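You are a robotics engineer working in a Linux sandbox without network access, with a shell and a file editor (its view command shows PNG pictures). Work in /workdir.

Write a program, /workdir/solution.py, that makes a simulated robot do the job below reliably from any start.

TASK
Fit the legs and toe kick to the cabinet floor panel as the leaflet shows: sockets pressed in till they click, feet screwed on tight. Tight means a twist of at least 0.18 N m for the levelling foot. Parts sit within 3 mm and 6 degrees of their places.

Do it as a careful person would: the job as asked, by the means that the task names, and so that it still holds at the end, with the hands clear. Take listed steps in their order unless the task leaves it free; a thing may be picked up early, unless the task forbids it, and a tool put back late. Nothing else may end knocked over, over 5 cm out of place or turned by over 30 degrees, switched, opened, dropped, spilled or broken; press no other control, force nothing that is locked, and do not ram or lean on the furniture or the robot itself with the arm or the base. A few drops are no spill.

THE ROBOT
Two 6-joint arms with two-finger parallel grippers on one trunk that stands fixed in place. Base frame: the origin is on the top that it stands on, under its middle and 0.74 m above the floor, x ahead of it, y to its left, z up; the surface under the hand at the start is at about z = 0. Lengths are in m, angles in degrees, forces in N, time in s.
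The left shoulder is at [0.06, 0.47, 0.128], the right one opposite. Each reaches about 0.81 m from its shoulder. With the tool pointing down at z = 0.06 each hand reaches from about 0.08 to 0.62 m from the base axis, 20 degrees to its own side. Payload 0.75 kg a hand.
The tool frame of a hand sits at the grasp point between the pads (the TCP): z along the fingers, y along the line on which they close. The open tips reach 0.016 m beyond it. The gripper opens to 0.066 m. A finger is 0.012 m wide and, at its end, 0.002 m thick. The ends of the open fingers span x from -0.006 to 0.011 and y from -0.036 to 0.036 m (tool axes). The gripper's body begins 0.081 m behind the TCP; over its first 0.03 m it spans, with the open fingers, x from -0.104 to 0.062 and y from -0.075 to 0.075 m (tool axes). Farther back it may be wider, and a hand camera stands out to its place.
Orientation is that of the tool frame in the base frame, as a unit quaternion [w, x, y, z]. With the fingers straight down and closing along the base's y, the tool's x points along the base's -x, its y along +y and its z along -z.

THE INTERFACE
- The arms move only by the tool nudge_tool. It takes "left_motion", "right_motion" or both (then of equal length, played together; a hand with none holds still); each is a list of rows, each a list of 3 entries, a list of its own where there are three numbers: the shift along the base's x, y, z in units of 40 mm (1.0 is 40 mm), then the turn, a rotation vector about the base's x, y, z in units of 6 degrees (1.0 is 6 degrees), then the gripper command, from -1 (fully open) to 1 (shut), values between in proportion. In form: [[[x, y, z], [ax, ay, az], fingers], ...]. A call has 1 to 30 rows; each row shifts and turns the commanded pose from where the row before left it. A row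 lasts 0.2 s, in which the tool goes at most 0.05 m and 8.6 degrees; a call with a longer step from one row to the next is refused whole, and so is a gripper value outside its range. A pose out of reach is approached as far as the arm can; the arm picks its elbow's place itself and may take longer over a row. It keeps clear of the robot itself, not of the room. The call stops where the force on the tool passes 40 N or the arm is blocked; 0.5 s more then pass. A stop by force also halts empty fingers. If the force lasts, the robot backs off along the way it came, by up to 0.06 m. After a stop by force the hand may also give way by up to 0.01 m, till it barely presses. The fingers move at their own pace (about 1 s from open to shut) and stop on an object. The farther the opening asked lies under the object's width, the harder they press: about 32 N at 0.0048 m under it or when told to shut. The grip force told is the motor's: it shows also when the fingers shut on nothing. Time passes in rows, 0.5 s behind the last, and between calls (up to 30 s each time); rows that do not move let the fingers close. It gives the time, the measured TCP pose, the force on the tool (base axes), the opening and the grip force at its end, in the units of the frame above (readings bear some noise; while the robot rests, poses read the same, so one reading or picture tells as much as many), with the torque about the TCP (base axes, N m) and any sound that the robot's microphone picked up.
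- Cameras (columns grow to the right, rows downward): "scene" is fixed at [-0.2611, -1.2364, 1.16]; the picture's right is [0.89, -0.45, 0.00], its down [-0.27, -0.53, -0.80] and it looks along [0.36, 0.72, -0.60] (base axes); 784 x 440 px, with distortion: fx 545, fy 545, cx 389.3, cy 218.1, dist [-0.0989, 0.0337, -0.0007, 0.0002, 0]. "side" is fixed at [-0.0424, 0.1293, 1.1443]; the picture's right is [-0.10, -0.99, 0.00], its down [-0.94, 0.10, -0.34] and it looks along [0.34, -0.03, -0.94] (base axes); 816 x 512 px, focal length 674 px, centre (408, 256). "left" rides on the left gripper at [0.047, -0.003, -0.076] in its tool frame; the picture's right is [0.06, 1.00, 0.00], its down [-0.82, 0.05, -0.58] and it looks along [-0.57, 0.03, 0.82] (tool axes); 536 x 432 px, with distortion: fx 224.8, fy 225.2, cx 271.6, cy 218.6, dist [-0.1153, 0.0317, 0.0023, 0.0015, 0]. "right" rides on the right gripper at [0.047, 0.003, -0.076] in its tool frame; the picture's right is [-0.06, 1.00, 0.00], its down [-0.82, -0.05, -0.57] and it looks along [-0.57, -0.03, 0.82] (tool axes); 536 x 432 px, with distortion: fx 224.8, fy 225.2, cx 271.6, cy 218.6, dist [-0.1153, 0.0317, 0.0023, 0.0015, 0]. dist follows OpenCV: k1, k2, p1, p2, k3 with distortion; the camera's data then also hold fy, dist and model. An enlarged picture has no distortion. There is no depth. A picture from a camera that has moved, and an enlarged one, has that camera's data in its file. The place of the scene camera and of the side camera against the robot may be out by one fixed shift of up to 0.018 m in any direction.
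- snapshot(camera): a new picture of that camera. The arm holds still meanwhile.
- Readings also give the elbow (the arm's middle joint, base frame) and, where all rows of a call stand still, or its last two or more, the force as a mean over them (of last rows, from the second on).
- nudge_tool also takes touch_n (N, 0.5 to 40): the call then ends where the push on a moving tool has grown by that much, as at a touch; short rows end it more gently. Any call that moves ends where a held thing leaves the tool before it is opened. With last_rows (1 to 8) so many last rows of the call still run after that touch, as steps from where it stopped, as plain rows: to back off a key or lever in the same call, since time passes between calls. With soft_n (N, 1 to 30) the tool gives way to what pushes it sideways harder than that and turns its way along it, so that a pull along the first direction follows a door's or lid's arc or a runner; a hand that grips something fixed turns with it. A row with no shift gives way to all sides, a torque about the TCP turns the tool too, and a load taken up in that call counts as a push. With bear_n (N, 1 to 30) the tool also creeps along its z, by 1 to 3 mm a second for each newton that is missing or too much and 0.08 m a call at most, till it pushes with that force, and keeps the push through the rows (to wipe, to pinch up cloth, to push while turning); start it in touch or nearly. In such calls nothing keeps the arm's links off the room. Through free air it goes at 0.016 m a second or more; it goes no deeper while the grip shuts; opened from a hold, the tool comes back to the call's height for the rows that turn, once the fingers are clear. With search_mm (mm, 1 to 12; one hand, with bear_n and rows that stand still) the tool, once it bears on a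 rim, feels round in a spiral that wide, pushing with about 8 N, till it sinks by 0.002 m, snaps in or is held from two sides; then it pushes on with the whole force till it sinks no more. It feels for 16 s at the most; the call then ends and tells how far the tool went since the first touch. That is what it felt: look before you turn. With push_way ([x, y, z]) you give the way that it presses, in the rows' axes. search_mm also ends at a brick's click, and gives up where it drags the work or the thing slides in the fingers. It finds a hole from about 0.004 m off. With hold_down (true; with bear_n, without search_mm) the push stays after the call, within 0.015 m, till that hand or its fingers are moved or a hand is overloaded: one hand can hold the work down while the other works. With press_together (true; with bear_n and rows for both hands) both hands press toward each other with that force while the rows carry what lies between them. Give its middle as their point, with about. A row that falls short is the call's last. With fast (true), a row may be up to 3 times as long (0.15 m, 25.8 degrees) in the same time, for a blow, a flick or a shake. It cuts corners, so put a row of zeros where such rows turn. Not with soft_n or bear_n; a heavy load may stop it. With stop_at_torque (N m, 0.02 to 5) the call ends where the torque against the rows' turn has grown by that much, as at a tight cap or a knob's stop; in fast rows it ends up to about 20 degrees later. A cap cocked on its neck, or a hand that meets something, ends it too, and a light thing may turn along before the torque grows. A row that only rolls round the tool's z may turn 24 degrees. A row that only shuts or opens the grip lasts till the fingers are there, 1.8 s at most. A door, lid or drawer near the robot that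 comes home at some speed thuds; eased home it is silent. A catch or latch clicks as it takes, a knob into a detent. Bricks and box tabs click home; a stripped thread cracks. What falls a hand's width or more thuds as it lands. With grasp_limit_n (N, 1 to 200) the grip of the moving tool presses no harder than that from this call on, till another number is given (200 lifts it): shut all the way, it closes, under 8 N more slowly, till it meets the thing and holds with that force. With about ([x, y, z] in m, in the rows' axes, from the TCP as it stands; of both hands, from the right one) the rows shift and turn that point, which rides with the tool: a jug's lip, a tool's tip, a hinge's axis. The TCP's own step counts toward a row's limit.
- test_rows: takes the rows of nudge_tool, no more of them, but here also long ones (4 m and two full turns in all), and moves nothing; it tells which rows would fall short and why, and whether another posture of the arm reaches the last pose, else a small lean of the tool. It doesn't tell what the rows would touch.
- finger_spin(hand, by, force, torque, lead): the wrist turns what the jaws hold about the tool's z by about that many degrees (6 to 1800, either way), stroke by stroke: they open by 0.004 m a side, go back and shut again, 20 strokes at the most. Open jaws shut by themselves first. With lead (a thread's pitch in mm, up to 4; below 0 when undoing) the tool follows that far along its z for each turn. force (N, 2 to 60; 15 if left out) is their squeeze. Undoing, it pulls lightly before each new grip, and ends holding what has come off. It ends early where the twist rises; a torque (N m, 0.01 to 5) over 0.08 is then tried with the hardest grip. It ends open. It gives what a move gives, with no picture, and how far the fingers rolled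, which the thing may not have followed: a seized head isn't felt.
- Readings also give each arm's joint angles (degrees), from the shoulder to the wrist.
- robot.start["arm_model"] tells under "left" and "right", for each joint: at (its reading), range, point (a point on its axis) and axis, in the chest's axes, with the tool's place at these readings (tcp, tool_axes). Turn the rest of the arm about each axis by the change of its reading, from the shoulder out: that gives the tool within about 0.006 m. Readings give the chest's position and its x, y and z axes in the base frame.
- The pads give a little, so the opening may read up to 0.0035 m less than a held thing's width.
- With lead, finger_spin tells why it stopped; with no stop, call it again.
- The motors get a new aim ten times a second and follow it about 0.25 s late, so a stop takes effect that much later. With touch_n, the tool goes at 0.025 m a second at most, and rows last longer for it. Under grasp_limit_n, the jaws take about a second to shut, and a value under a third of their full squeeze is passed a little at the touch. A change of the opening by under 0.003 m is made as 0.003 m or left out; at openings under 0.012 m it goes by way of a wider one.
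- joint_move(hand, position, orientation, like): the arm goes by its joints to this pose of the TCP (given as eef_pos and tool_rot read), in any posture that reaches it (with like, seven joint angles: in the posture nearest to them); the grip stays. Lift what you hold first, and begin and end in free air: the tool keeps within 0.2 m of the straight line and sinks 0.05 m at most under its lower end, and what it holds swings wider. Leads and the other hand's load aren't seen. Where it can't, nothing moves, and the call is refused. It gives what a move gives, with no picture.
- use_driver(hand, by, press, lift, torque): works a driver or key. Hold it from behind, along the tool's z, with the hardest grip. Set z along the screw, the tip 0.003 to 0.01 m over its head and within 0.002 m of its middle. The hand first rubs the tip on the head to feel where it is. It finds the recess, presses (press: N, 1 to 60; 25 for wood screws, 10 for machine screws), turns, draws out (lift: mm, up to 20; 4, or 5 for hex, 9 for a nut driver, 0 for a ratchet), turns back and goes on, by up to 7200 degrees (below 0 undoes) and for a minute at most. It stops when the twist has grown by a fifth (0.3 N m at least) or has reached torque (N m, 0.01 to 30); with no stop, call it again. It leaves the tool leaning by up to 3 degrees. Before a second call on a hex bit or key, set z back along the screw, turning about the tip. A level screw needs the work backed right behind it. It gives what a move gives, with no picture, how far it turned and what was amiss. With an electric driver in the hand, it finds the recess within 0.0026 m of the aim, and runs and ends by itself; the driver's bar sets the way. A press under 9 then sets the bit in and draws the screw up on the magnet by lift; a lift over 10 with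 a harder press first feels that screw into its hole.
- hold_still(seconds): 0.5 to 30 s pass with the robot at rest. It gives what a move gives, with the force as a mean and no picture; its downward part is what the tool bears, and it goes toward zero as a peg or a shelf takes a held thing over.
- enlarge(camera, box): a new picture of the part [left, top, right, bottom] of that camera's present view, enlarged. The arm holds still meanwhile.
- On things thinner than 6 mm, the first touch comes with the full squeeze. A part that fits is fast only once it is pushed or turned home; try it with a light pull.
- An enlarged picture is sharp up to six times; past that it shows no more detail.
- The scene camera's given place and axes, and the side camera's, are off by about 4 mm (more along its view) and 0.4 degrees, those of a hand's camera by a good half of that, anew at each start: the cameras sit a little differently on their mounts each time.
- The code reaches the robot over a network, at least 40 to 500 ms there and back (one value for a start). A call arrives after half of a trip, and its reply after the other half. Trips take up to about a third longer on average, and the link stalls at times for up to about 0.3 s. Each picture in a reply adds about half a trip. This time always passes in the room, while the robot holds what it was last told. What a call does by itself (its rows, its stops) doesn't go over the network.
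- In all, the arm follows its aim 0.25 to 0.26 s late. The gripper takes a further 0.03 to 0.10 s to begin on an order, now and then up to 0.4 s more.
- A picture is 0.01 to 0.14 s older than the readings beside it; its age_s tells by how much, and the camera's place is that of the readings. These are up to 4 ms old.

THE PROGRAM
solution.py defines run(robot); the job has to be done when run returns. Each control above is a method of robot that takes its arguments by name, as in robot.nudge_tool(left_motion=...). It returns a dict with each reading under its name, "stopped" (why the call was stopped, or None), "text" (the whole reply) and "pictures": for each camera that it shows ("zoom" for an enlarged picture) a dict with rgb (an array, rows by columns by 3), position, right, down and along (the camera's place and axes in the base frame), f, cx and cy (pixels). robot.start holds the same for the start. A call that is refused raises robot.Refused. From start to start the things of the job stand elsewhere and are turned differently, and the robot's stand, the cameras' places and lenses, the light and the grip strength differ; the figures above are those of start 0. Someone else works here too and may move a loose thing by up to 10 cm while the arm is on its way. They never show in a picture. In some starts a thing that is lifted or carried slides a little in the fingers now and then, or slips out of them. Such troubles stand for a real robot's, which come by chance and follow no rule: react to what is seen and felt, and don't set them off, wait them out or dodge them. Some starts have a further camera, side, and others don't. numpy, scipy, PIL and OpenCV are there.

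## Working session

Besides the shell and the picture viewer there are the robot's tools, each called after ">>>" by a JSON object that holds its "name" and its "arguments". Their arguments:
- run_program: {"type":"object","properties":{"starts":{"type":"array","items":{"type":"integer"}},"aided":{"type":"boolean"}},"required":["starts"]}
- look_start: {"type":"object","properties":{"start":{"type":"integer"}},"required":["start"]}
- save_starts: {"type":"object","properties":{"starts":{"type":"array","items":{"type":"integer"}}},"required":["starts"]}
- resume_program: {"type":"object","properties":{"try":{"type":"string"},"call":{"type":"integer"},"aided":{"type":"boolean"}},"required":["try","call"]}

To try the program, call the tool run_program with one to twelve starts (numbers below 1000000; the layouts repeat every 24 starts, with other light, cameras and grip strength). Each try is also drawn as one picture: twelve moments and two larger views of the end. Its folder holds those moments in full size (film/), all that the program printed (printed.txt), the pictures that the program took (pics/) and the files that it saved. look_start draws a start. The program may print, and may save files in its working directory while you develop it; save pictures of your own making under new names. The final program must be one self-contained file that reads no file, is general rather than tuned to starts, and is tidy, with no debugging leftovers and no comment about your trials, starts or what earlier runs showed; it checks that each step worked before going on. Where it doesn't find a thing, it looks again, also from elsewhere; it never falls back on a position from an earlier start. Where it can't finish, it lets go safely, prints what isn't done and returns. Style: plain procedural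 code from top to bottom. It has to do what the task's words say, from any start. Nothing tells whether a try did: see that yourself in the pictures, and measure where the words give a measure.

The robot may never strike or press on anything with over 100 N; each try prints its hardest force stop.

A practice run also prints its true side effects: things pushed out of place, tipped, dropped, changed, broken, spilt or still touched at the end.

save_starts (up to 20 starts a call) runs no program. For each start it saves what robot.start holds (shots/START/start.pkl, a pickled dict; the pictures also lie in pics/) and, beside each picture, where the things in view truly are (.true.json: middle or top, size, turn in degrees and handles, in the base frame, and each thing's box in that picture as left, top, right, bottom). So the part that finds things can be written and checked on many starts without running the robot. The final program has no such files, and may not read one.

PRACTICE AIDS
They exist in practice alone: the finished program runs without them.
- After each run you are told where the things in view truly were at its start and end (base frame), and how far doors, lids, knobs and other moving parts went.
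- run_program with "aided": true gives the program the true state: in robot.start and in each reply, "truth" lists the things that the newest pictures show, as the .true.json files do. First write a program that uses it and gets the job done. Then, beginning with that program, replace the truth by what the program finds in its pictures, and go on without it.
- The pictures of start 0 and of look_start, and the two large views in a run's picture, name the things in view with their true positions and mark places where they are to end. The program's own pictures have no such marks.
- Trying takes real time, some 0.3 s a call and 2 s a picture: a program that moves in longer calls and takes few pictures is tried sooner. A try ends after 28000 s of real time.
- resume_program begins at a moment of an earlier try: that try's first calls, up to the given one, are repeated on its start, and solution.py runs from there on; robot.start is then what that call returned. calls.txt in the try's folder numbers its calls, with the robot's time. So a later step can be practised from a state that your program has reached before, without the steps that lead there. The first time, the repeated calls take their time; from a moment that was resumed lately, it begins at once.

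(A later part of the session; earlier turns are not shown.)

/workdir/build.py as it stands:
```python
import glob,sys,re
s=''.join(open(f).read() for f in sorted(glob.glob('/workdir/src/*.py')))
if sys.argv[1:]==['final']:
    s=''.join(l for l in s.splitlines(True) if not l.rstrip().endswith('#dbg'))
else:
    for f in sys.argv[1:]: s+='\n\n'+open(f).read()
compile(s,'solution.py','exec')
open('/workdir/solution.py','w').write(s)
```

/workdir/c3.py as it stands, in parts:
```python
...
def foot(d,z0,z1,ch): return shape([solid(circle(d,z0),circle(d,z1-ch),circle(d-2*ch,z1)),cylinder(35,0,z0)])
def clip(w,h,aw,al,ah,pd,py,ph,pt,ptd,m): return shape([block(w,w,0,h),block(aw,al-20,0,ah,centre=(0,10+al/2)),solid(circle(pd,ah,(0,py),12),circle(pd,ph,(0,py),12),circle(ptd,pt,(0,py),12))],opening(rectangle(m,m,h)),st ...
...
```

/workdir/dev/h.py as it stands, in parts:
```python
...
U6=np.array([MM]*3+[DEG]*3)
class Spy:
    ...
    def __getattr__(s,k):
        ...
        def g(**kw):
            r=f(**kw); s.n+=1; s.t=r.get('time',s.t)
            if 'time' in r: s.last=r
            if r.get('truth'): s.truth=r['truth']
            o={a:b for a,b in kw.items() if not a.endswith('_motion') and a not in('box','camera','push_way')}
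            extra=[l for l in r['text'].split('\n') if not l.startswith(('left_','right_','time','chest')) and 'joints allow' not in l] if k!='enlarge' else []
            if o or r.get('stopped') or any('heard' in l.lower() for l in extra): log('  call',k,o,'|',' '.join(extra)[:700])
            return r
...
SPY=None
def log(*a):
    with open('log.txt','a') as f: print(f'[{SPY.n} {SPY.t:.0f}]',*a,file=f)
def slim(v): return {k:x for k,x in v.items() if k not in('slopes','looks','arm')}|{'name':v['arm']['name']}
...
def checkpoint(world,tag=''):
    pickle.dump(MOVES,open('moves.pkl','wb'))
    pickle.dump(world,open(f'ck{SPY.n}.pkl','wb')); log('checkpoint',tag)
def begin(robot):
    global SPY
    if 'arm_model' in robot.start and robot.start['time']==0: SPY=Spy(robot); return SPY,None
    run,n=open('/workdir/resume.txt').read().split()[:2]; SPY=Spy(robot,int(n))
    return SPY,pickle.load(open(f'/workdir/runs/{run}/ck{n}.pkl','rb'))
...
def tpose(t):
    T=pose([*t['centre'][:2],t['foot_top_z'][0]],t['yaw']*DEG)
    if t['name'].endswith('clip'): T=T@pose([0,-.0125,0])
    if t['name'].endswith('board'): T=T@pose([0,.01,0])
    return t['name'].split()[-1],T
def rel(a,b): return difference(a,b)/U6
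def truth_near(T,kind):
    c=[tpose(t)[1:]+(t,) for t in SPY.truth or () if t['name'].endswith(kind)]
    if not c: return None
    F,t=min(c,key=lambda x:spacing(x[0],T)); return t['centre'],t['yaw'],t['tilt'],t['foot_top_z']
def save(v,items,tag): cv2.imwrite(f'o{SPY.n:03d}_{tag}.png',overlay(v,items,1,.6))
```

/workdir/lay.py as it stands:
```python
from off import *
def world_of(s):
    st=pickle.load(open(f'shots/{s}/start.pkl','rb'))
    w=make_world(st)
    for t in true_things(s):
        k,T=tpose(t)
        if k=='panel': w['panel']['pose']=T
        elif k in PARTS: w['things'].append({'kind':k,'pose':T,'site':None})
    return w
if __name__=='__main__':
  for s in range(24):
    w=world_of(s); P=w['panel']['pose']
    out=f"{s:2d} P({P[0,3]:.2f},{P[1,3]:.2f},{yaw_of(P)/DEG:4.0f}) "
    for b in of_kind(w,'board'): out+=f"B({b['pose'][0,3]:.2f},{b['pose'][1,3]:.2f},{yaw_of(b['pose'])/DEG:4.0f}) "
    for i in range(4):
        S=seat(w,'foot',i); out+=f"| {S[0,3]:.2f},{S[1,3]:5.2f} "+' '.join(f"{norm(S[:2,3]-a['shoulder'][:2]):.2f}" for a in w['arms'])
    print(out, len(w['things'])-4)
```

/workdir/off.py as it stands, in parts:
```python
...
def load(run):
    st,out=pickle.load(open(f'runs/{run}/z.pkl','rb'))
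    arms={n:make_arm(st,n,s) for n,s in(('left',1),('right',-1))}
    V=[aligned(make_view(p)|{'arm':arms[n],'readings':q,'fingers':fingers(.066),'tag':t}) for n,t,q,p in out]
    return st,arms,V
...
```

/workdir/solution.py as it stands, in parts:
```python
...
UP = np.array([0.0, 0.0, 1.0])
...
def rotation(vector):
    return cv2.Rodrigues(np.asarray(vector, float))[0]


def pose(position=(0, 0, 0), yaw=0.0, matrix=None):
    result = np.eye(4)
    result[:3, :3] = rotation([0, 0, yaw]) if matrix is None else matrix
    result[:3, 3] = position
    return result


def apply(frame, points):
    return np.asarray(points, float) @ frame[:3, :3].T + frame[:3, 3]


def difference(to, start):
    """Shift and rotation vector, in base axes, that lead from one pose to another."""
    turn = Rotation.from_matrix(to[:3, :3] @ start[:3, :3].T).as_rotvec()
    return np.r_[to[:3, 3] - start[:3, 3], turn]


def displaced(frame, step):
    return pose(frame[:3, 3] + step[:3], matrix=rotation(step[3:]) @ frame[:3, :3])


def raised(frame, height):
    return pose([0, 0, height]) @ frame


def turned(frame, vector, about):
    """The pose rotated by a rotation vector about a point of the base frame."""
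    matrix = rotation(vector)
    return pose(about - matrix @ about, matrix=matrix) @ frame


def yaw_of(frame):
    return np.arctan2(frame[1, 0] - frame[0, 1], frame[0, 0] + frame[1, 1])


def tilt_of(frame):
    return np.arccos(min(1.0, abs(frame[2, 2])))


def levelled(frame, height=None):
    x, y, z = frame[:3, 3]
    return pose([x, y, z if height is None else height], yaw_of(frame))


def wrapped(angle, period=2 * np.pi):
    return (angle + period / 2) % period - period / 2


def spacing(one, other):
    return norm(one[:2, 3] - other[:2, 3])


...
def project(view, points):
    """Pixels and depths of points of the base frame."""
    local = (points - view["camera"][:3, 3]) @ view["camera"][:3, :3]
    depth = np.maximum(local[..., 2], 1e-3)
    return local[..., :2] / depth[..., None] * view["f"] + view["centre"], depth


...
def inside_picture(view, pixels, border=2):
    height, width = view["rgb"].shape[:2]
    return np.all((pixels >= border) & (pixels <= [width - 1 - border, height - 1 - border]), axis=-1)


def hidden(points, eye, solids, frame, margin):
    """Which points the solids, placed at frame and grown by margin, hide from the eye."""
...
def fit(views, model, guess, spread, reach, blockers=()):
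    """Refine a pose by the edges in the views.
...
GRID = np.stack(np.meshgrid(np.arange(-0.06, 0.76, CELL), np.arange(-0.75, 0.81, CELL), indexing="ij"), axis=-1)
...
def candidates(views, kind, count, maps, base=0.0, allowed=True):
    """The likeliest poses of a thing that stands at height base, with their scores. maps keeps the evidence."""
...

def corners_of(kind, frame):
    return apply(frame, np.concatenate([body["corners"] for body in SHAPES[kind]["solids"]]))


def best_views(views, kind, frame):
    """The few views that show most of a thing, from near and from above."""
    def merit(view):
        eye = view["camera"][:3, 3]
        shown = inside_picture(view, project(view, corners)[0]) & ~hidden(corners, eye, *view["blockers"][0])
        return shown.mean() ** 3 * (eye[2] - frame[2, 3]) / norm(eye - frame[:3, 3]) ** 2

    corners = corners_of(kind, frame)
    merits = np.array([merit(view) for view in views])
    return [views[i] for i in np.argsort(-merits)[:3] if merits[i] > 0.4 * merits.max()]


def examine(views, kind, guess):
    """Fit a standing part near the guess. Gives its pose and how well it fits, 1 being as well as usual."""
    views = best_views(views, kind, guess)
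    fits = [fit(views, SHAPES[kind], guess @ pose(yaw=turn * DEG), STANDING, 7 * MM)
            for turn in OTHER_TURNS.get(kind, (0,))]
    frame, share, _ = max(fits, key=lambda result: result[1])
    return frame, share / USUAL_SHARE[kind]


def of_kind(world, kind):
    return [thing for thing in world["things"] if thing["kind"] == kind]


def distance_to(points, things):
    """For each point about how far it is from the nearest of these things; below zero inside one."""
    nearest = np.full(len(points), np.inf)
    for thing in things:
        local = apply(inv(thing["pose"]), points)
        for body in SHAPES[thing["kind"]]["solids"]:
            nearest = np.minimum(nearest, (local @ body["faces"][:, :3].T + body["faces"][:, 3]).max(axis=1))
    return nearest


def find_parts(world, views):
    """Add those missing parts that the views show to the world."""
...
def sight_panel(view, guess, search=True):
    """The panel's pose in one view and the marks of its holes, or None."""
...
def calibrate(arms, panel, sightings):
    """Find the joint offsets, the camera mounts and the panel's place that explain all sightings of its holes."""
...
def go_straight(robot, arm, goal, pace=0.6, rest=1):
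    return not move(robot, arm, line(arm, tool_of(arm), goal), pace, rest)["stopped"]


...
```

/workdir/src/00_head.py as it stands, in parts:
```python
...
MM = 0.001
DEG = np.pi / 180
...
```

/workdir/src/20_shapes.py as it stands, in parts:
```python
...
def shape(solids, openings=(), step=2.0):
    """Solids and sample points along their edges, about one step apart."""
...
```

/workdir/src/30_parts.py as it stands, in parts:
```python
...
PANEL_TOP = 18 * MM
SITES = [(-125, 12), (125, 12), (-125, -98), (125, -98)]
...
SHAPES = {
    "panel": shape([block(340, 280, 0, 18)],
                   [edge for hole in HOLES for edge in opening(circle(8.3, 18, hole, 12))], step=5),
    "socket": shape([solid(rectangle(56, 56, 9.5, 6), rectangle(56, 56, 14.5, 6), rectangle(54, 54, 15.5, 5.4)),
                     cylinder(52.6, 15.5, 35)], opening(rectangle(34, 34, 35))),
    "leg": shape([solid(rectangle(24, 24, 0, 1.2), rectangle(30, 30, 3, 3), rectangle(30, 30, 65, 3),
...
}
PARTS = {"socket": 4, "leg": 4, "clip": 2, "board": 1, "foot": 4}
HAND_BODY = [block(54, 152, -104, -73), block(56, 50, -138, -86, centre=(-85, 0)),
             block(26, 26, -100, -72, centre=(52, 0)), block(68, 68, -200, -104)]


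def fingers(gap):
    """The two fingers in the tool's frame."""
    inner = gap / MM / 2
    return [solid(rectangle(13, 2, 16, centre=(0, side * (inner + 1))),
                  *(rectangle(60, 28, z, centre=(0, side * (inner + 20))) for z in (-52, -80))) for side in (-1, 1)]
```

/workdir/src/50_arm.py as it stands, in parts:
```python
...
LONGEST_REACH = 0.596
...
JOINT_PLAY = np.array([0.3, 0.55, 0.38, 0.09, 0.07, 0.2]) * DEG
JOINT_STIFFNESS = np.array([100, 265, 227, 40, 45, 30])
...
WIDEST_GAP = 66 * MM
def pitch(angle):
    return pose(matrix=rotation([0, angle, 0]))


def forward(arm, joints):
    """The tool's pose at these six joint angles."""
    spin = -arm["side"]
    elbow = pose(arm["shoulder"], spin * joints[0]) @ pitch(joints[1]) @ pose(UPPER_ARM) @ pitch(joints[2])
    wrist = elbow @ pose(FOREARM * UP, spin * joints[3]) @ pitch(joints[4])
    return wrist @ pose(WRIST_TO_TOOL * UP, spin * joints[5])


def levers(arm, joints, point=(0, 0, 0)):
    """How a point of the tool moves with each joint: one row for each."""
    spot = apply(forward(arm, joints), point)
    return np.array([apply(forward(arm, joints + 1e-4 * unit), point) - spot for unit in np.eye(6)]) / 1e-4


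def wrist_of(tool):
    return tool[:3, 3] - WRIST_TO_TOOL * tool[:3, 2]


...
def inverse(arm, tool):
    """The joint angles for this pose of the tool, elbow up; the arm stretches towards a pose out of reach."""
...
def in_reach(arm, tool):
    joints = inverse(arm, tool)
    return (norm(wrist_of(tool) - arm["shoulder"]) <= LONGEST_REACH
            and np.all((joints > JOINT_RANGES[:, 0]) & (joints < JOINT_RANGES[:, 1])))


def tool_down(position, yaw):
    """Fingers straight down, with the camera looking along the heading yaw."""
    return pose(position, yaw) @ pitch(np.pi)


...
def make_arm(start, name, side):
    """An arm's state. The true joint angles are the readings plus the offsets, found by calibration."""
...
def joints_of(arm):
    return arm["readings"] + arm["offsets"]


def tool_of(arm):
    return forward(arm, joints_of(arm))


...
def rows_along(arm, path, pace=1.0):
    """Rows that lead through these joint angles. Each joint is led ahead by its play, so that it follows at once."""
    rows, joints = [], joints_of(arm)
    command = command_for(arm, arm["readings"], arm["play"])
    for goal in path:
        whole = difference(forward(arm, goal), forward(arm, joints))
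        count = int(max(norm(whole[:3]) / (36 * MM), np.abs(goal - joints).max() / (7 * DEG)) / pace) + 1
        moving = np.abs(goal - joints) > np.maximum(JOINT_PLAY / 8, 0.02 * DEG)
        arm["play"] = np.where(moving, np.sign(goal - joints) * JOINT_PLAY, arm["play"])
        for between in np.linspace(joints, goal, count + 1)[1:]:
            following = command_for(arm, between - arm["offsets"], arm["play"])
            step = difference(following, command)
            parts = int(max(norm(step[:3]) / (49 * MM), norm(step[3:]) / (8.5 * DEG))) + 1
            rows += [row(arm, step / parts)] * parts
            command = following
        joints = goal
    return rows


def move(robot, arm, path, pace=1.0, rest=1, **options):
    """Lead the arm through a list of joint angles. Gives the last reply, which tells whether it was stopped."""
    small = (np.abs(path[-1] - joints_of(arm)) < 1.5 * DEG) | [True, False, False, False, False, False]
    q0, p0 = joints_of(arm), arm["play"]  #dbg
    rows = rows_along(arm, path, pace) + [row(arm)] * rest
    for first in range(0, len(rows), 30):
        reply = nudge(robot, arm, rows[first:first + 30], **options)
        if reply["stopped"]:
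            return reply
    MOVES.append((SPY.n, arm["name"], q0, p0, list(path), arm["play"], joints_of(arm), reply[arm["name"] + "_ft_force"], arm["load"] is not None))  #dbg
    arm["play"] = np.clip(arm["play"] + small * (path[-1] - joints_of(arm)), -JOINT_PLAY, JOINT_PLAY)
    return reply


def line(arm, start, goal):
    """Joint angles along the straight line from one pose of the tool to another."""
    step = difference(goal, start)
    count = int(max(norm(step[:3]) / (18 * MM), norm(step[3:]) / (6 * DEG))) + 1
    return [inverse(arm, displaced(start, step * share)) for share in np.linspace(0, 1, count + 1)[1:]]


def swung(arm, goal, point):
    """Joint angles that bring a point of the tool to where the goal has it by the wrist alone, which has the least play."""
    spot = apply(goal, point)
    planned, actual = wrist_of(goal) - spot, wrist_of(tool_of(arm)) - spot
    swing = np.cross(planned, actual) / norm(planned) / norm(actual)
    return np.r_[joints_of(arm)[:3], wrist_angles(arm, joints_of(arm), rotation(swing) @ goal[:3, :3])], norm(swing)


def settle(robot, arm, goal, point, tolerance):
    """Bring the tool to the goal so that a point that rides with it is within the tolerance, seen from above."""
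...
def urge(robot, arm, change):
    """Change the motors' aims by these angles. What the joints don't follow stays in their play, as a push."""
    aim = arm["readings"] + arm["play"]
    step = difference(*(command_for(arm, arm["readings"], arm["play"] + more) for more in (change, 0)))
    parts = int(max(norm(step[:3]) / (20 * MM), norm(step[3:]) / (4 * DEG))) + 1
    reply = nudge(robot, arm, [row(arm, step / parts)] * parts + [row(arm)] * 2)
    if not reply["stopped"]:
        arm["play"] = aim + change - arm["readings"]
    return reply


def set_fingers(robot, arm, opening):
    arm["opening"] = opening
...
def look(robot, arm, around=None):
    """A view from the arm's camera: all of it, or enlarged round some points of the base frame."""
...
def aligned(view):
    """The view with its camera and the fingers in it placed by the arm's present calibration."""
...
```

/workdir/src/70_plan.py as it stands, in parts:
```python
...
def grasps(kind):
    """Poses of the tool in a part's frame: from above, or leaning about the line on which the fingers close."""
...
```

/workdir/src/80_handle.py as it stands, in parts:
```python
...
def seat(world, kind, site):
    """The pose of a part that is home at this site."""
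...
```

```bash
cd /workdir && cat > dev/e9.py <<'E'
def run(robot):
    robot,world=begin(robot)
    arm=world['arms'][1]; n='right'; place=seat(world,'foot',1); hold=inv(next(grasps('foot')))
    def show(r,tag=''): log(tag,rel(tool_of(arm)@hold,place),np.array(r[n+'_ft_force']),np.array(r[n+'_ft_torque']),round(arm['readings'][5]/DEG,1),round(arm['gap']/MM,1),r[n+'_finger_force'])
    show(urge(robot,arm,np.array([0,0,0,0,0,145*DEG])))
    for k in range(45):
        r=urge(robot,arm,np.array([0,0,0,0,0,2*DEG])); show(r)
        if 'heard' in r['text'] or r[n+'_ft_torque'][2]>1.6: break
    urge(robot,arm,np.array([0,0,0,0,0,-1.5*DEG])); set_fingers(robot,arm,.066)
E
echo "023_start12 464" > resume.txt; python build.py dev/h.py dev/e9.py
```

```text
(no output)
```

>>> {"name": "resume_program", "arguments": {"try": "023_start12", "call": 464, "aided": true}}

```text
start 12: the program crashed; ended at 801 s after 1 calls; force stops 0; side effects: pl foot1 is still touched; picture: runs/024_start12/film.png
truly, at the start (base frame, m): cabinet floor panel middle [0.378, 0.046, 0.009], turned -89.0 degrees; square leg middle [0.119, -0.212, 0.044], turned -106.0 degrees; square leg middle [0.437, -0.233, 0.044], turned -72.0 degrees; square leg middle [0.18, -0.051, 0.044], turned 76.0 degrees; square leg middle [0.397, -0.179, 0.044], turned 0.0 degrees; toe kick clip middle [0.121, 0.148, 0.015], turned 148.0 degrees; toe kick clip middle [0.533, 0.318, 0.015], turned -27.0 degrees; toe kick board middle [0.38, 0.47, 0.056], turned 0.0 degrees; leg socket middle [0.054, 0.254, 0.018], turned -173.0 degrees; levelling foot middle [0.378, -0.378, 0.018], turned 25.0 degrees; leg socket middle [0.231, 0.279, 0.018], turned -86.0 degrees; levelling foot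 middle [0.204, -0.317, 0.018], turned -162.0 degrees; leg socket middle [0.373, 0.361, 0.018], turned 110.0 degrees; levelling foot middle [0.284, -0.195, 0.018], turned -101.0 degrees; leg socket middle [0.324, 0.577, 0.018], turned 115.0 degrees; levelling foot middle [0.579, -0.357, 0.018], turned -176.0 degrees
truly, at the end (base frame, m): cabinet floor panel middle [0.377, 0.044, 0.009], turned -88.0 degrees; square leg middle [0.283, -0.085, 0.068], turned -88.0 degrees; square leg middle [0.385, 0.169, 0.068], turned -88.0 degrees; square leg middle [0.275, 0.166, 0.068], turned 92.0 degrees; square leg middle [0.393, -0.081, 0.068], turned 1.0 degrees; toe kick clip middle [0.397, 0.169, 0.059], turned -89.0 degrees; toe kick clip middle [0.405, -0.081, 0.059], turned -90.0 degrees; toe kick board middle [0.436, 0.045, 0.064], turned -88.0 degrees; leg socket middle [0.283, -0.084, 0.027], turned -178.0 degrees; levelling foot middle [0.378, -0.378, 0.018], turned 25.0 degrees; leg socket middle [0.275, 0.166, 0.027], turned -88.0 degrees; levelling foot middle [0.393, -0.082, 0.11], turned 22.0 degrees; leg socket middle [0.385, 0.169, 0.027], turned 92.0 degrees; levelling foot middle [0.284, -0.195, 0.018], turned -101.0 degrees; leg socket middle [0.393, -0.081, 0.027], turned 92.0 degrees; levelling foot middle [0.579, -0.357, 0.018], turned -176.0 degrees
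Traceback (most recent call last):
  File "solution.py", line 1202, in run
    show(urge(robot,arm,np.array([0,0,0,0,0,145*DEG])))
         ~~~~^^^^^^^^^^^^^^^^^^^^^^^^^^^^^^^^^^^^^^^^^
  File "solution.py", line 475, in urge
    reply = nudge(robot, arm, [row(arm, step / parts)] * parts + [row(arm)] * 2)
  File "solution.py", line 400, in nudge
    reply = robot.nudge_tool(**{arm["name"] + "_motion": rows}, **options)
  File "solution.py", line 1158, in g
    r=f(**kw); s.n+=1; s.t=r.get('time',s.t)
Refused: the rows must be a list of 1 to 30 entries
```

```bash
cd /workdir && cut -c1-300 runs/024*/log.txt | sed 's/  */ /g'
```

```text
cut: 'runs/024*/log.txt': No such file or directory
```

```bash
cd /workdir && sed -i 's/show(urge(robot,arm,np.array(\[0,0,0,0,0,145\*DEG\])))/show(move(robot,arm,[joints_of(arm)+np.array([0,0,0,0,0,145*DEG])]))/' dev/e9.py && python build.py dev/h.py dev/e9.py
```

```text
(no output)
```

>>> {"name": "resume_program", "arguments": {"try": "023_start12", "call": 464, "aided": true}}

```text
start 12: the program ran to its end; ended at 844 s after 32 calls; force stops 0; side effects: none; picture: runs/025_start12/film.png
truly, at the start (base frame, m): cabinet floor panel middle [0.378, 0.046, 0.009], turned -89.0 degrees; square leg middle [0.119, -0.212, 0.044], turned -106.0 degrees; square leg middle [0.437, -0.233, 0.044], turned -72.0 degrees; square leg middle [0.18, -0.051, 0.044], turned 76.0 degrees; square leg middle [0.397, -0.179, 0.044], turned 0.0 degrees; toe kick clip middle [0.121, 0.148, 0.015], turned 148.0 degrees; toe kick clip middle [0.533, 0.318, 0.015], turned -27.0 degrees; toe kick board middle [0.38, 0.47, 0.056], turned 0.0 degrees; leg socket middle [0.054, 0.254, 0.018], turned -173.0 degrees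; levelling foot middle [0.378, -0.378, 0.018], turned 25.0 degrees; leg socket middle [0.231, 0.279, 0.018], turned -86.0 degrees; levelling foot middle [0.204, -0.317, 0.018], turned -162.0 degrees; leg socket middle [0.373, 0.361, 0.018], turned 110.0 degrees; levelling foot middle [0.284, -0.195, 0.018], turned -101.0 degrees; leg socket middle [0.324, 0.577, 0.018], turned 115.0 degrees; levelling foot middle [0.579, -0.357, 0.018], turned -176.0 degrees
truly, at the end (base frame, m): cabinet floor panel middle [0.377, 0.044, 0.009], turned -88.0 degrees; square leg middle [0.283, -0.084, 0.068], turned -88.0 degrees; square leg middle [0.385, 0.169, 0.068], turned -88.0 degrees; square leg middle [0.275, 0.166, 0.068], turned 92.0 degrees; square leg middle [0.393, -0.081, 0.068], turned 1.0 degrees; toe kick clip middle [0.397, 0.169, 0.059], turned -89.0 degrees; toe kick clip middle [0.405, -0.081, 0.059], turned -91.0 degrees; toe kick board middle [0.436, 0.044, 0.064], turned -88.0 degrees; leg socket middle [0.283, -0.084, 0.027], turned -178.0 degrees; levelling foot middle [0.378, -0.378, 0.018], turned 25.0 degrees; leg socket middle [0.275, 0.166, 0.027], turned -88.0 degrees; levelling foot middle [0.393, -0.081, 0.108], turned -160.0 degrees; leg socket middle [0.385, 0.169, 0.027], turned 92.0 degrees; levelling foot middle [0.284, -0.195, 0.018], turned -101.0 degrees; leg socket middle [0.393, -0.081, 0.027], turned 92.0 degrees; levelling foot middle [0.579, -0.357, 0.018], turned -176.0 degrees
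```

```bash
cd /workdir && cut -c1-300 runs/025*/log.txt | sed 's/  */ /g'
```

```text
[465 806] [ 0.22 1.83 -2.64 0.41 -0.21 142.76] [ 9.6 10.2 7.9] [-0.2 0.15 0.14] -4.9 51.4 32.9
[466 807] [ 0.23 1.74 -2.64 0.41 -0.18 140.85] [2.9 4.7 2.9] [0.22 0.07 0.16] -3.0 51.4 33.3
[467 808] [ 0.3 1.6 -2.64 0.31 -0.12 138.79] [2.5 3. 1.4] [0.24 0.02 0.18] -0.9 51.4 33.3
[468 810] [ 0.32 1.65 -2.64 0.41 -0.16 136.94] [4.1 6.1 2.5] [-0.11 0.01 0.17] 0.9 51.4 32.8
[469 811] [ 0.33 1.56 -2.64 0.41 -0.14 134.64] [1.6 2.1 0.6] [0.23 0.02 0.17] 3.2 51.4 32.8
[470 812] [ 0.38 1.51 -2.66 0.4 -0.16 132.93] [4.7 6.1 3.3] [-0.06 0.02 0.14] 4.9 51.4 32.8
[471 813] [ 0.38 1.42 -2.66 0.4 -0.13 130.92] [2.3 1.4 2.1] [0.18 0.06 0.16] 6.9 51.4 32.9
[472 814] [ 0.29 1.42 -2.67 0.4 -0.11 128.93] [2.6 2.2 1.9] [0.2 0.09 0.17] 8.9 51.4 33.1
[473 816] [ 0.29 1.44 -2.7 0.5 -0.15 127.19] [3.8 5.2 2.5] [0. 0.03 0.24] 10.6 51.4 32.9
[474 817] [ 0.45 1.52 -2.71 0.48 -0.2 125.08] [5.4 6. 3.5] [-0.04 0.04 0.23] 12.7 51.4 32.8
[475 818] [ 0.45 1.52 -2.71 0.48 -0.19 122.78] [1.6 2. 1.8] [0.18 0.06 0.27] 15.0 51.4 33.2
[476 819] [ 0.48 1.49 -2.72 0.52 -0.19 121.16] [5.1 6.2 2.9] [-0.11 -0.01 0.34] 16.6 51.4 33.0
[477 820] [ 0.58 1.4 -2.72 0.51 -0.18 118.94] [2.1 1.4 1.9] [0.27 0.05 0.31] 18.8 51.4 33.0
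[478 822] [ 0.58 1.4 -2.72 0.51 -0.17 117.24] [3.4 3.3 1.4] [ 0.06 -0.13 0.36] 20.5 51.4 32.8
[479 823] [ 0.54 1.36 -2.74 0.51 -0.17 115.24] [6.2 7.7 4.1] [-0.09 0.05 0.38] 22.5 51.4 33.1
[480 824] [ 0.63 1.48 -2.85 0.6 -0.23 113.1 ] [3.8 4.5 3.4] [-0.07 0.08 0.42] 24.6 51.4 34.0
[481 825] [ 0.63 1.48 -2.85 0.6 -0.22 111.6 ] [5.4 5.9 2.9] [-0.05 0.01 0.47] 26.1 51.4 32.7
[482 826] [ 0.67 1.56 -2.66 0.64 -0.24 109.48] [5. 6. 3.4] [-0.13 0.05 0.44] 28.2 51.4 33.3
[483 828] [ 0.64 1.59 -2.66 0.6 -0.23 107.2 ] [-0.2 0.3 0.7] [0.24 0.04 0.46] 30.5 51.4 33.1
[484 829] [ 0.64 1.68 -2.66 0.6 -0.23 105.41] [5.5 6.8 4.1] [-0.1 0.08 0.45] 32.3 51.4 33.0
[485 830] [ 0.36 1.46 -2.56 0.75 -0.13 103.45] [-7.1 -8.3 -0.1] [ 0.3 -0.34 0.45] 34.2 51.4 33.0
[486 831] [ 0.27 1.57 -2.55 0.52 -0.12 102.18] [-0.8 -3.1 0.4] [ 0.04 -0.02 0.8 ] 35.6 51.4 32.8
[487 833] [ 0.37 1.47 -2.55 0.51 -0.11 100.76] [-0.3 -3.5 0.8] [0.14 0.08 1.23] 37.0 51.4 32.8
[488 834] [ 0.21 1.21 -2.54 0.51 -0.01 98.36] [4.7 2.7 1.8] [0.08 0.08 1.13] 39.4 51.1 32.0
[489 835] [ 0.12 1.12 -2.55 0.51 0.02 96.16] [3.5 2.1 0.5] [ 0.14 -0.08 1. ] 41.6 51.1 31.8
[490 836] [-0.37 0.86 -2.92 0.47 0.19 94.4 ] [ 0.4 -2.6 0.8] [ 0.1 -0.03 1.12] 43.4 51.1 30.9
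[491 838] [-0.46 0.77 -2.92 0.47 0.22 92.8 ] [-0.7 -4.2 0. ] [ 0.17 -0.07 1.25] 45.0 50.7 31.2
[492 839] [-0.55 0.78 -2.92 0.46 0.24 91.2 ] [ 0.1 -2. -0.1] [0.15 0. 1.4 ] 46.6 51.1 30.9
[493 840] [-0.58 0.72 -3.01 0.36 0.26 89.35] [ 0.6 -2.1 0.9] [ 0.16 -0.02 1.54] 48.5 51.1 31.3
[494 841] [-0.61 0.67 -3.01 0.26 0.27 87.79] [ 1.6 -1.6 0.6] [ 0.12 -0.02 1.68] 50.1 51.1 31.8
```

```bash
cd /workdir && cp -r src src_old1 && python - <<'E'
s=open('src/20_shapes.py').read()
s+='''

def joined(members):
    """One shape made of several, each given with its pose."""
    solids, samples = [], []
    for model, frame in members:
        solids += [{"faces": body["faces"] @ inv(frame)} for body in model["solids"]]
        own = model["samples"]
        samples.append(np.c_[apply(frame, own[:, :3]), own[:, 3:12] @ np.kron(np.eye(3), frame[:3, :3].T), own[:, 12]])
    return {"solids": solids, "samples": np.concatenate(samples)}
'''
open('src/20_shapes.py','w').write(s)

s=open('src/30_parts.py').read()
s=s.replace('''PARTS = {"socket": 4, "leg": 4, "clip": 2, "board": 1, "foot": 4}
''','''PARTS = {"socket": 4, "leg": 4, "clip": 2, "board": 1, "foot": 4}

# For each part (mm): the height at which the fingertips hold it, its width there and the opening to come with;
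# the headings from which the hand can take it, and how many turns of it look alike.
HANDLING = {
    "socket": {"height": 20, "width": 52, "opening": 66, "headings": range(0, 360, 45), "alike": 4},
    "leg": {"height": 52, "width": 30, "opening": 54, "headings": range(0, 360, 90), "alike": 4},
    "clip": {"height": 6, "width": 40, "opening": 60, "headings": (90, 270), "alike": 1},
    "board": {"height": 70, "width": 16, "opening": 46, "headings": (0, 180), "alike": 1},
    "foot": {"height": 27, "width": 52, "opening": 66, "headings": range(0, 360, 45), "alike": 8},
}

# For each part (mm and N): its height over the panel's top when it is pushed home, how far above that it may first
# touch, from where on it is guided, and how hard it is pressed at most. A foot is screwed on from there.
FITS = {
    "socket": {"seat": -9, "touch": 9, "guided": 7.7, "force": 33},
    "leg": {"seat": 6, "touch": 20, "guided": 14, "force": 25},
    "clip": {"seat": 26, "touch": 68, "guided": 43, "force": 14},
    "board": {"seat": 0, "touch": 17.5, "guided": 9, "force": 14},
    "foot": {"seat": 81, "touch": 13, "guided": 10, "force": 8},
}
THREAD_PITCH = 3 * MM
THREAD_LENGTH = 9 * MM

''')
s=s.rstrip('\n')+'''


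def corners_of(kind, frame):
    return apply(frame, np.concatenate([body["corners"] for body in SHAPES[kind]["solids"]]))


def of_kind(world, kind):
    return [thing for thing in world["things"] if thing["kind"] == kind]


def all_but(world, *spared):
    return [thing for thing in world["things"] if all(thing is not own for own in spared)]


def distance_to(points, things):
    """For each point about how far it is from the nearest of these things; below zero inside one."""
    nearest = np.full(len(points), np.inf)
    for thing in things:
        local = apply(inv(thing["pose"]), points)
        for body in SHAPES[thing["kind"]]["solids"]:
            nearest = np.minimum(nearest, (local @ body["faces"][:, :3].T + body["faces"][:, 3]).max(axis=1))
    return nearest


def nearest_turn(kind, frame, like):
    """Of the poses in which a part looks the same, the one that is turned most like another."""
    turn = yaw_of(inv(like) @ frame)
    period = 2 * np.pi / HANDLING[kind]["alike"]
    return frame @ pose(yaw=(0 if kind == "foot" else wrapped(turn, period)) - turn)


def all_turns(kind, frame):
    return [frame @ pose(yaw=turn) for turn in np.linspace(0, 2 * np.pi, HANDLING[kind]["alike"], endpoint=False)]


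def seat(world, kind, site):
    """The pose of a part that is pushed home at this site. The first two sites are those of the front legs."""
    x, y = (0, 69.3) if kind == "board" else SITES[site]
    return world["panel"]["pose"] @ pose([x * MM, y * MM, PANEL_TOP + FITS[kind]["seat"] * MM])


def free_sites(world, kind):
    return [site for site in range(PARTS[kind]) if all(thing["site"] != site for thing in of_kind(world, kind))]


def off_seat(world, thing, site):
    """The shift and turn by which a part is off its seat at this site."""
    return difference(thing["pose"], nearest_turn(thing["kind"], seat(world, thing["kind"], site), thing["pose"]))


def site_of(world, thing):
    """The site at which a part has gone in, or None."""
    for site in range(PARTS[thing["kind"]]):
        offset = off_seat(world, thing, site)
        if norm(offset[:2]) < 5 * MM and offset[2] < FITS[thing["kind"]]["guided"] * MM and norm(offset[3:]) < 8 * DEG:
            return site
    return None
'''
open('src/30_parts.py','w').write(s)

s=open('src/50_arm.py').read()
s=s.replace('''            parts = int(max(norm(step[:3]) / (49 * MM), norm(step[3:]) / (8.5 * DEG))) + 1
''','''            parts = int(max(norm(step[:3]) / (49 * MM), norm(step[3:]) / (8.5 * DEG)) / max(pace, 1)) + 1
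''')
s=s.replace("np.abs(goal - joints).max() / (7 * DEG)) / pace) + 1","np.abs(goal - joints).max() / (8.2 * DEG)) / pace) + 1")
s=s.replace('''    """Lead the arm through a list of joint angles. Gives the last reply, which tells whether it was stopped."""
''','''    """Lead the arm through a list of joint angles. Gives the last reply, which tells whether it was stopped."""
    if pace > 1:
        options["fast"] = True
''')
s=s.replace('''    aim = arm["readings"] + arm["play"]
    step''','''    aim = arm["readings"] + arm["play"]
    step''')
s=s.replace('''def swung(arm''','''def go_straight(robot, arm, goal, rest=1):
    """Tells whether the tool got there unhindered."""
    return not move(robot, arm, line(arm, tool_of(arm), goal), 0.6, rest)["stopped"]


def swung(arm''')
open('src/50_arm.py','w').write(s)
E
cat > src/62_find.py <<'E'


STANDING = [6 * MM, 6 * MM, 2 * MM, 0.3 * DEG, 0.3 * DEG, 12 * DEG]
OTHER_TURNS = {"socket": (0, 30, 60), "leg": (0, 30, 60), "board": (0, 180)}
LEAST_SCORE = {"socket": 0.76, "foot": 0.76, "leg": 0.74, "clip": 0.78, "board": 0.68}
USUAL_SHARE = {"socket": 0.7, "foot": 0.8, "leg": 0.62, "clip": 0.62, "board": 0.68}
LEAST_QUALITY = 0.68
RACK_HEIGHT = 10 * MM


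def best_views(views, kind, frame):
    """The few views that show most of a thing, from near and from above."""
    def merit(view):
        eye = view["camera"][:3, 3]
        shown = inside_picture(view, project(view, corners)[0]) & ~hidden(corners, eye, *view["blockers"][0])
        return shown.mean() ** 3 * (eye[2] - frame[2, 3]) / norm(eye - frame[:3, 3]) ** 2

    corners = corners_of(kind, frame)
    merits = np.array([merit(view) for view in views])
    return [views[i] for i in np.argsort(-merits)[:3] if merits[i] > 0.4 * merits.max()]


def examine(views, kind, guess):
    """Fit a standing part near the guess. Gives its pose and its quality: how well it fits, 1 being as usual."""
    views = best_views(views, kind, guess)
    fits = [fit(views, SHAPES[kind], guess @ pose(yaw=turn * DEG), STANDING, 7 * MM)
            for turn in OTHER_TURNS.get(kind, (0,))]
    frame, share, _ = max(fits, key=lambda result: result[1])
    return frame, share / USUAL_SHARE[kind]


def missing(world):
    return [kind for kind, total in PARTS.items() if len(of_kind(world, kind)) < total]


def add_part(world, kind, frame):
    """Add a part to the world, unless that place is taken or none of its kind is missing."""
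    thing = {"kind": kind, "pose": frame, "done": False}
    thing["site"] = site_of(world, thing)
    others = all_but(world, world["panel"])
    apart = distance_to(corners_of(kind, frame), others).min() > -3 * MM
    apart &= all(spacing(frame, other["pose"]) > 25 * MM for other in others)
    if kind in missing(world) and (apart if thing["site"] is None else thing["site"] in free_sites(world, kind)):
        world["things"].append(thing)


def find_parts(world, views):
    """Add those missing parts that the views show to the world. Gives the spots that deserve a closer look."""
    cells = np.c_[GRID.reshape(-1, 2), np.full(GRID[..., 0].size, 9 * MM)]
    to_panel = distance_to(cells, [world["panel"]]).reshape(GRID.shape[:2])
    vacant = distance_to(cells + 15 * MM * UP, world["things"]).reshape(GRID.shape[:2]) > 5 * MM
    maps, found = {}, []
    for kind in missing(world):
        grounds = [(0.0, to_panel > 0), (PANEL_TOP, to_panel < 0)] + [(RACK_HEIGHT, to_panel > 0)] * (kind == "board")
        for base, ground in grounds:
            for guess, score in candidates(views, kind, 2 * PARTS[kind] + 1, maps, base, vacant & ground):
                if score > LEAST_SCORE[kind]:
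                    found.append((*examine(views, kind, guess), kind))
        if kind == world["step"]:
            found += [(*examine(views, kind, seat(world, kind, site)), kind) for site in free_sites(world, kind)]
    found.sort(key=lambda result: -result[1])
    for frame, quality, kind in found:
        if quality > LEAST_QUALITY:
            add_part(world, kind, frame)
    log('  found', [(kind, round(quality, 2), frame[:3, 3].round(3).tolist()) for frame, quality, kind in found[:22]], 'missing', missing(world))  #dbg
    return [frame[:3, 3] for frame, _, kind in found
            if kind in missing(world) and distance_to([frame[:3, 3] + 25 * MM * UP], world["things"])[0] > 5 * MM]
E
cat > src/70_plan.py <<'E'


# ---------------------------------------------------------------- planning

CARRYING_HEIGHT = 0.165
FINGERTIP = 13 * MM
RELAY_COST = 3.0


def grasp_of(kind, heading, lean):
    """The pose of the tool in a part's frame: from above, leaning about the line on which the fingers close."""
    height = HANDLING[kind]["height"] * MM + 5 * MM * abs(np.sin(lean))
    return tool_down(height * UP, heading) @ pitch(lean) @ pose(-FINGERTIP * UP)


def grasps(kind, headings=None):
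    return [grasp_of(kind, heading * DEG, lean * DEG) for heading in headings or HANDLING[kind]["headings"]
            for lean in (0, 8, -8, 16, -16, 24, -24, 32, -32)]


def way_in(kind):
    """From how far above its seat a part is led straight down."""
    return (FITS[kind]["touch"] + 14) * MM


def hand_points(opening, load=None):
    """Points on the hand and on what it holds, in the tool's frame."""
    points = [shape(fingers(opening) + HAND_BODY, step=12)["samples"][:, :3]]
    if load is not None:
        points.append(apply(load["hold"], SHAPES[load["kind"]]["samples"][::5, :3]))
    return np.concatenate(points)


def room(points, tools, things):
    """The least distance between these things and the points, carried through these poses of the tool."""
    swept = np.concatenate([apply(tool, points) for tool in tools])
    low, high = swept.min(axis=0) - 30 * MM, swept.max(axis=0) + 30 * MM
    boxes = [corners_of(thing["kind"], thing["pose"]) for thing in things]
    near = [thing for thing, box in zip(things, boxes) if np.all((box.max(axis=0) > low) & (box.min(axis=0) < high))]
    return distance_to(swept, near).min()


def drawn_in(arm, tool, reach=LONGEST_REACH - 0.1 * MM):
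    """The pose, shifted towards the shoulder as far as is needed to have the wrist within this distance of it."""
    offset = wrist_of(tool) - arm["shoulder"]
    share = min(1.0, np.sqrt(max(reach ** 2 - offset[2] ** 2, 0.01)) / norm(offset[:2]))
    return pose([*(offset[:2] * (share - 1)), 0]) @ tool


def ascent(arm, tool, points):
    """Poses from this one up to where the lowest of the points clears everything on the table."""
    rise = max(0.0, CARRYING_HEIGHT - apply(tool, points)[:, 2].min())
    return [drawn_in(arm, raised(tool, height)) for height in np.linspace(0, rise, int(rise / (25 * MM)) + 2)]


def route(world, arm, goal):
    """Joint angles that lead up, across and down to the goal, round the tall things if they are in the way."""
    points = hand_points(arm["opening"], arm["load"])
    up, down = ascent(arm, tool_of(arm), points), ascent(arm, goal, points)[::-1]
    best = None
    for reach, lift in ((LONGEST_REACH, 0), (0.53, 0), (0.47, 0), (0.56, 0.06), (0.5, 0.06), (0.52, 0.12), (0.41, 0)):
        stops = [up[-1], *(drawn_in(arm, raised(end, lift), reach) for end in (up[-1], down[0])), down[0]]
        across = [inverse(arm, stop) for stop in stops]
        swept = [forward(arm, joints) for a, b in zip(across, across[1:])
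                 for joints in np.linspace(a, b, int(np.abs(b - a).max() / (5 * DEG)) + 2)[1:-1]]
        spare = min(room(points, swept + stops[1:3], all_but(world, arm["load"])), 20 * MM)
        if best is None or spare > best[0] + 2 * MM:
            best = spare, across
        if spare == 20 * MM:
            break
    log('  route spare', round(best[0] / MM)) if best[0] < 15 * MM else None  #dbg
    return [inverse(arm, tool) for tool in up[1:-1]] + best[1] + [inverse(arm, tool) for tool in down[1:]]


def stretch_of(arm, tool):
    return norm(wrist_of(tool) - arm["shoulder"])


def strain(arm, tool, height):
    """How awkward it is for the arm to come straight down to this pose from that height; infinite if it can't."""
    if not (in_reach(arm, raised(tool, height)) and in_reach(arm, tool)):
        return np.inf
    stretch = max(0.0, stretch_of(arm, tool) - 0.55) / 0.05
    return (tilt_of(tool) / (12 * DEG)) ** 2 + 0.5 * stretch + 0.3 * (inverse(arm, tool)[5] / (120 * DEG)) ** 2


def crowding(world, arm, thing, grasp, place):
    """A cost for how near the hand and the part come to other things on the way down to a place."""
    kind, tool = thing["kind"], place @ grasp
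    hand = hand_points(HANDLING[kind]["opening"] * MM)
    loaded = hand_points(HANDLING[kind]["width"] * MM, thing | {"hold": inv(grasp)})
    others = [other for other in all_but(world, thing, world["panel"]) if spacing(other["pose"], place) > 15 * MM]
    above = [high for high in ascent(arm, tool, loaded) if high[2, 3] > tool[2, 3] + way_in(kind)]
    spare = min(room(hand, [tool, raised(tool, 15 * MM)] + ascent(arm, tool, hand), others),
                room(loaded, above + [raised(tool, way_in(kind))], others))
    return np.inf if spare < 1 * MM else (max(0.0, 14 * MM - spare) / (6 * MM)) ** 2


def plan(world, things, places):
    """The cheapest way to take one of these parts to one of these places: (cost, arm, part, grasp, place)."""
    kind, options = things[0]["kind"], []
    for arm in world["arms"]:
        for grasp in grasps(kind):
            ends = [strain(arm, place @ grasp, way_in(kind)) for place in places]
            for thing in things if min(ends) < np.inf else ():
                start = strain(arm, thing["pose"] @ grasp, 45 * MM)
                options += [(start + end, arm, thing, grasp, place) for end, place in zip(ends, places)]
    best = (np.inf,)
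    for cost, arm, thing, grasp, place in sorted(options, key=lambda option: option[0]):
        if cost >= best[0]:
            break
        cost += crowding(world, arm, thing, grasp, thing["pose"])
        if cost < best[0]:
            cost += crowding(world, arm, thing, grasp, place)
        if cost < best[0]:
            best = cost, arm, thing, grasp, place
    return best


def free_spots(world, kind):
    """Poses at which a part can stand free on the panel or the table, those that both arms reach best first."""
    panel, spots = world["panel"], []
    outline = SHAPES[kind]["samples"][::12, :3] * [1, 1, 0]
    for x in np.arange(0.18, 0.4, 0.025):
        for y in np.arange(-0.15, 0.16, 0.025):
            on_panel = np.all(np.abs(apply(inv(panel["pose"]), [x, y, 0])[:2]) < [0.13, 0.1])
            spots += [pose([x, y, PANEL_TOP * on_panel], yaw_of(panel["pose"]) + turn)
                      for turn in np.arange(0, 359 / HANDLING[kind]["alike"], 45) * DEG]
    points = np.concatenate([apply(raised(spot, 22 * MM if spot[2, 3] else 10 * MM), outline) for spot in spots])
    spare = distance_to(points, [thing for thing in world["things"] if thing is not any_load(world)])
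    spare = spare.reshape(len(spots), -1).min(axis=1)
    costs = [max(norm(spot[:2, 3] - arm["shoulder"][:2]) for arm in world["arms"]) for spot in spots]
    return [spots[i] for i in np.argsort(costs - 3 * np.minimum(spare, 22 * MM)) if spare[i] > 12 * MM]


def any_load(world):
    return next((arm["load"] for arm in world["arms"] if arm["load"] is not None), None)


def plan_relay(world, things, places):
    """Like plan, but to a free spot from which the part goes on to one of the places more easily."""
    kind = things[0]["kind"]
    onward = [(plan(world, [{"kind": kind, "pose": spot}], places)[0], spot) for spot in free_spots(world, kind)[:16]]
    best = (np.inf,)
    for cost, spot in sorted(onward, key=lambda option: option[0]):
        if cost + RELAY_COST >= best[0] - 0.5:
            break
        first, *way = plan(world, things, all_turns(kind, spot))
        if first + cost + RELAY_COST < best[0]:
            best = first + cost + RELAY_COST, *way
    return best


def plan_strokes(world, foot):
    """The arm, the grasp and the falling turns of it with which a foot is best screwed on; or None."""
    hand, others = hand_points(WIDEST_GAP), all_but(world, foot)
    turns, centre, best = np.arange(720, 0, -8) * DEG, pose(foot["pose"][:3, 3]), (0, None)
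    for arm in world["arms"]:
        for grasp in grasps("foot", [0]):
            tools = [centre @ pose(yaw=turn) @ grasp for turn in turns[:45]]
            usable = [in_reach(arm, tool) and stretch_of(arm, tool) < 0.59 and abs(inverse(arm, tool)[5]) < 160 * DEG
                      and room(hand, [tool, raised(tool, -THREAD_LENGTH)], others) > 2 * MM for tool in tools] * 2
            for first in range(45):
                count = usable[first:].index(False)
                merit = min(count * 8 * DEG, 300 * DEG) - 2 * tilt_of(grasp) + 70 * DEG
                if count > 4 and merit > best[0]:
                    best = merit, (arm, grasp, turns[first:first + count])
    return best[1]
E
cat > src/75_survey.py <<'E'


# ---------------------------------------------------------------- getting to know the table

# Ways to look at a spot: so many degrees aside and so many metres short of it, at this height, with this roll.
STANCES = [(0, 0.08, 0.25, 0), (-8, 0.1, 0.24, -95), (8, 0.04, 0.2, -50), (0, 0.03, 0.15, 0), (0, 0.16, 0.19, 60),
           (12, 0.07, 0.2, 100), (-10, 0.12, 0.28, 30), (10, 0.12, 0.28, -30), (0, 0.0, 0.22, -120)]

# Stations from which an arm's camera covers its side of the table.
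SWEEP = [(75, 0.33, 0.3, 0, -90), (52, 0.33, 0.3, 0, -90), (29, 0.33, 0.3, 0, -90), (6, 0.33, 0.3, 0, -90),
         (-17, 0.33, 0.3, 0, -90), (-40, 0.3, 0.3, 0, -90), (-18, 0.48, 0.28, 14, 0), (10, 0.48, 0.28, 14, 0),
         (38, 0.48, 0.28, 14, 0)]


def make_world(start):
    """All that is known of the arms and the table. The panel is first looked for between the hands."""
    arms = [make_arm(start, "left", 1), make_arm(start, "right", -1)]
    panel = {"kind": "panel", "pose": pose([np.mean([tool_of(arm)[0, 3] for arm in arms]), 0, 0])}
    stands = [{"kind": "pedestal", "pose": pose(arm["shoulder"] * [1, 1, 0])} for arm in arms]
    things = [{"kind": "pole", "pose": pose()}, *stands, panel]
    return {"arms": arms, "panel": panel, "things": things, "hints": [], "sweeps": 0, "step": None}


def station(arm, bearing, radius, height, lean=0.0, roll=0.0):
    """A pose of the tool by its bearing from the shoulder (degrees, towards the middle) and its distance."""
    spot = pose(arm["shoulder"] * [1, 1, 0], -arm["side"] * bearing * DEG) @ pose([radius, 0, height])
    return spot @ pitch(np.pi - lean * DEG) @ pose(yaw=arm["side"] * roll * DEG)


def facing(arm, target, aside, short, height, roll):
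    """A pose of the tool whose camera has the target in its free field beside the fingers."""
    x, y, _ = target - arm["shoulder"]
    bearing = aside - arm["side"] * np.arctan2(y, x) / DEG
    tool = station(arm, bearing, np.clip(np.hypot(x, y) - short, 0.22, 0.49), height, 0, roll)
    for _ in range(3):
        ray = target - (tool @ arm["mount"])[:3, 3]
        tool = turned(tool, np.cross(tool[:3, :3] @ [-0.12, 0, 0.99], ray / norm(ray)), tool[:3, 3])
    return drawn_in(arm, tool)


def park(robot, world, arm):
    goal = station(arm, 0, 0.3, 0.28)
    if norm(difference(goal, tool_of(arm))[:3]) > 30 * MM:
        move(robot, arm, route(world, arm, goal))


def travel(robot, world, arm, goal, rest=2):
    """Park the other arm and take this one to the goal. Tells whether it got there unhindered."""
    for other in world["arms"]:
        if other is not arm:
            park(robot, world, other)
    return not move(robot, arm, route(world, arm, goal), rest=rest)["stopped"]


def views_from(robot, world, arm, tools):
    """A view from each of these poses that the arm can safely take."""
    hand, views = hand_points(arm["opening"], arm["load"]), []
    for tool in tools:
        if in_reach(arm, tool) and room(hand, [tool], all_but(world, arm["load"])) > 10 * MM:
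            travel(robot, world, arm, tool, rest=3)
            views.append(look(robot, arm))
    return views


def survey(robot, world):
    """Calibrate both arms on the panel's holes and look over the whole table. Tells whether both saw the panel."""
    panel, views, sightings = world["panel"], [], []

    def count(arm):
        return sum(view["arm"] is arm for view, _ in sightings)

    def learn_from(view):
        sighting = sight_panel(aligned(view), panel["pose"], search=len(sightings) < 2 or not count(view["arm"]))
        if sighting:
            sightings.append((view, sighting[1]))
            panel["pose"] = calibrate(world["arms"], panel["pose"] if sightings[1:] else sighting[0], sightings)

    for arm in world["arms"]:
        for number, stance in enumerate(STANCES):
            if number < 6 or count(arm) < 4:
                for view in views_from(robot, world, arm, [facing(arm, panel["pose"][:3, 3], *stance)]):
                    views.append(view)
                    learn_from(view)
        views += views_from(robot, world, arm, [station(arm, *place) for place in SWEEP])
    for view in views:
        if all(view is not used for used, _ in sightings):
            learn_from(view)
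    log('sightings', [count(arm) for arm in world["arms"]], np.array([np.sqrt(((project(aligned(v), apply(panel['pose'], m[:, :3]))[0] - m[:, 3:]) ** 2).mean()) for v, m in sightings]))  #dbg
    if min(count(arm) for arm in world["arms"]) < 2:
        return False
    views = [aligned(view) for view in views]
    behind = GRID[..., 0] > corners_of("panel", panel["pose"])[:, 0].max()
    world["things"].append({"kind": "leaflet", "pose": candidates(views, "leaflet", 1, {}, 0, behind)[0][0]})
    world["hints"] = find_parts(world, views)[:6]
    surveyed(world, views)  #dbg
    return True


def views_of_spot(robot, world, spot):
    """Views of a spot and what is round it, by the nearer arm."""
    arm = min(world["arms"], key=lambda arm: norm(spot - arm["shoulder"]))
    stances = [(0, 0.06, 0.22, 0), (-8, 0.1, 0.2, -80), (8, 0.1, 0.2, 60)]
    return views_from(robot, world, arm, [facing(arm, spot, *stance) for stance in stances])


def look_again(robot, world):
    """Look for the missing parts: where something was seen or lost, else all over the table from new stations."""
    if world["hints"]:
        spot = world["hints"].pop(0)
        log('look again at', spot)  #dbg
        world["hints"] = [hint for hint in world["hints"] if norm((hint - spot)[:2]) > 60 * MM]
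        views = views_of_spot(robot, world, spot)
        if views:
            find_parts(world, views)
    else:
        world["sweeps"] += 1
        log('sweep again')  #dbg
        change = np.array([8, 0.02, -0.04, 0, 25]) * [world["sweeps"], 1, 1, 1, (-1) ** world["sweeps"]]
        views = [view for arm in world["arms"]
                 for view in views_from(robot, world, arm, [station(arm, *(change + place)) for place in SWEEP])]
        world["hints"] = find_parts(world, views)[:4]
    save_views(world, views)  #dbg


def forget(world, thing):
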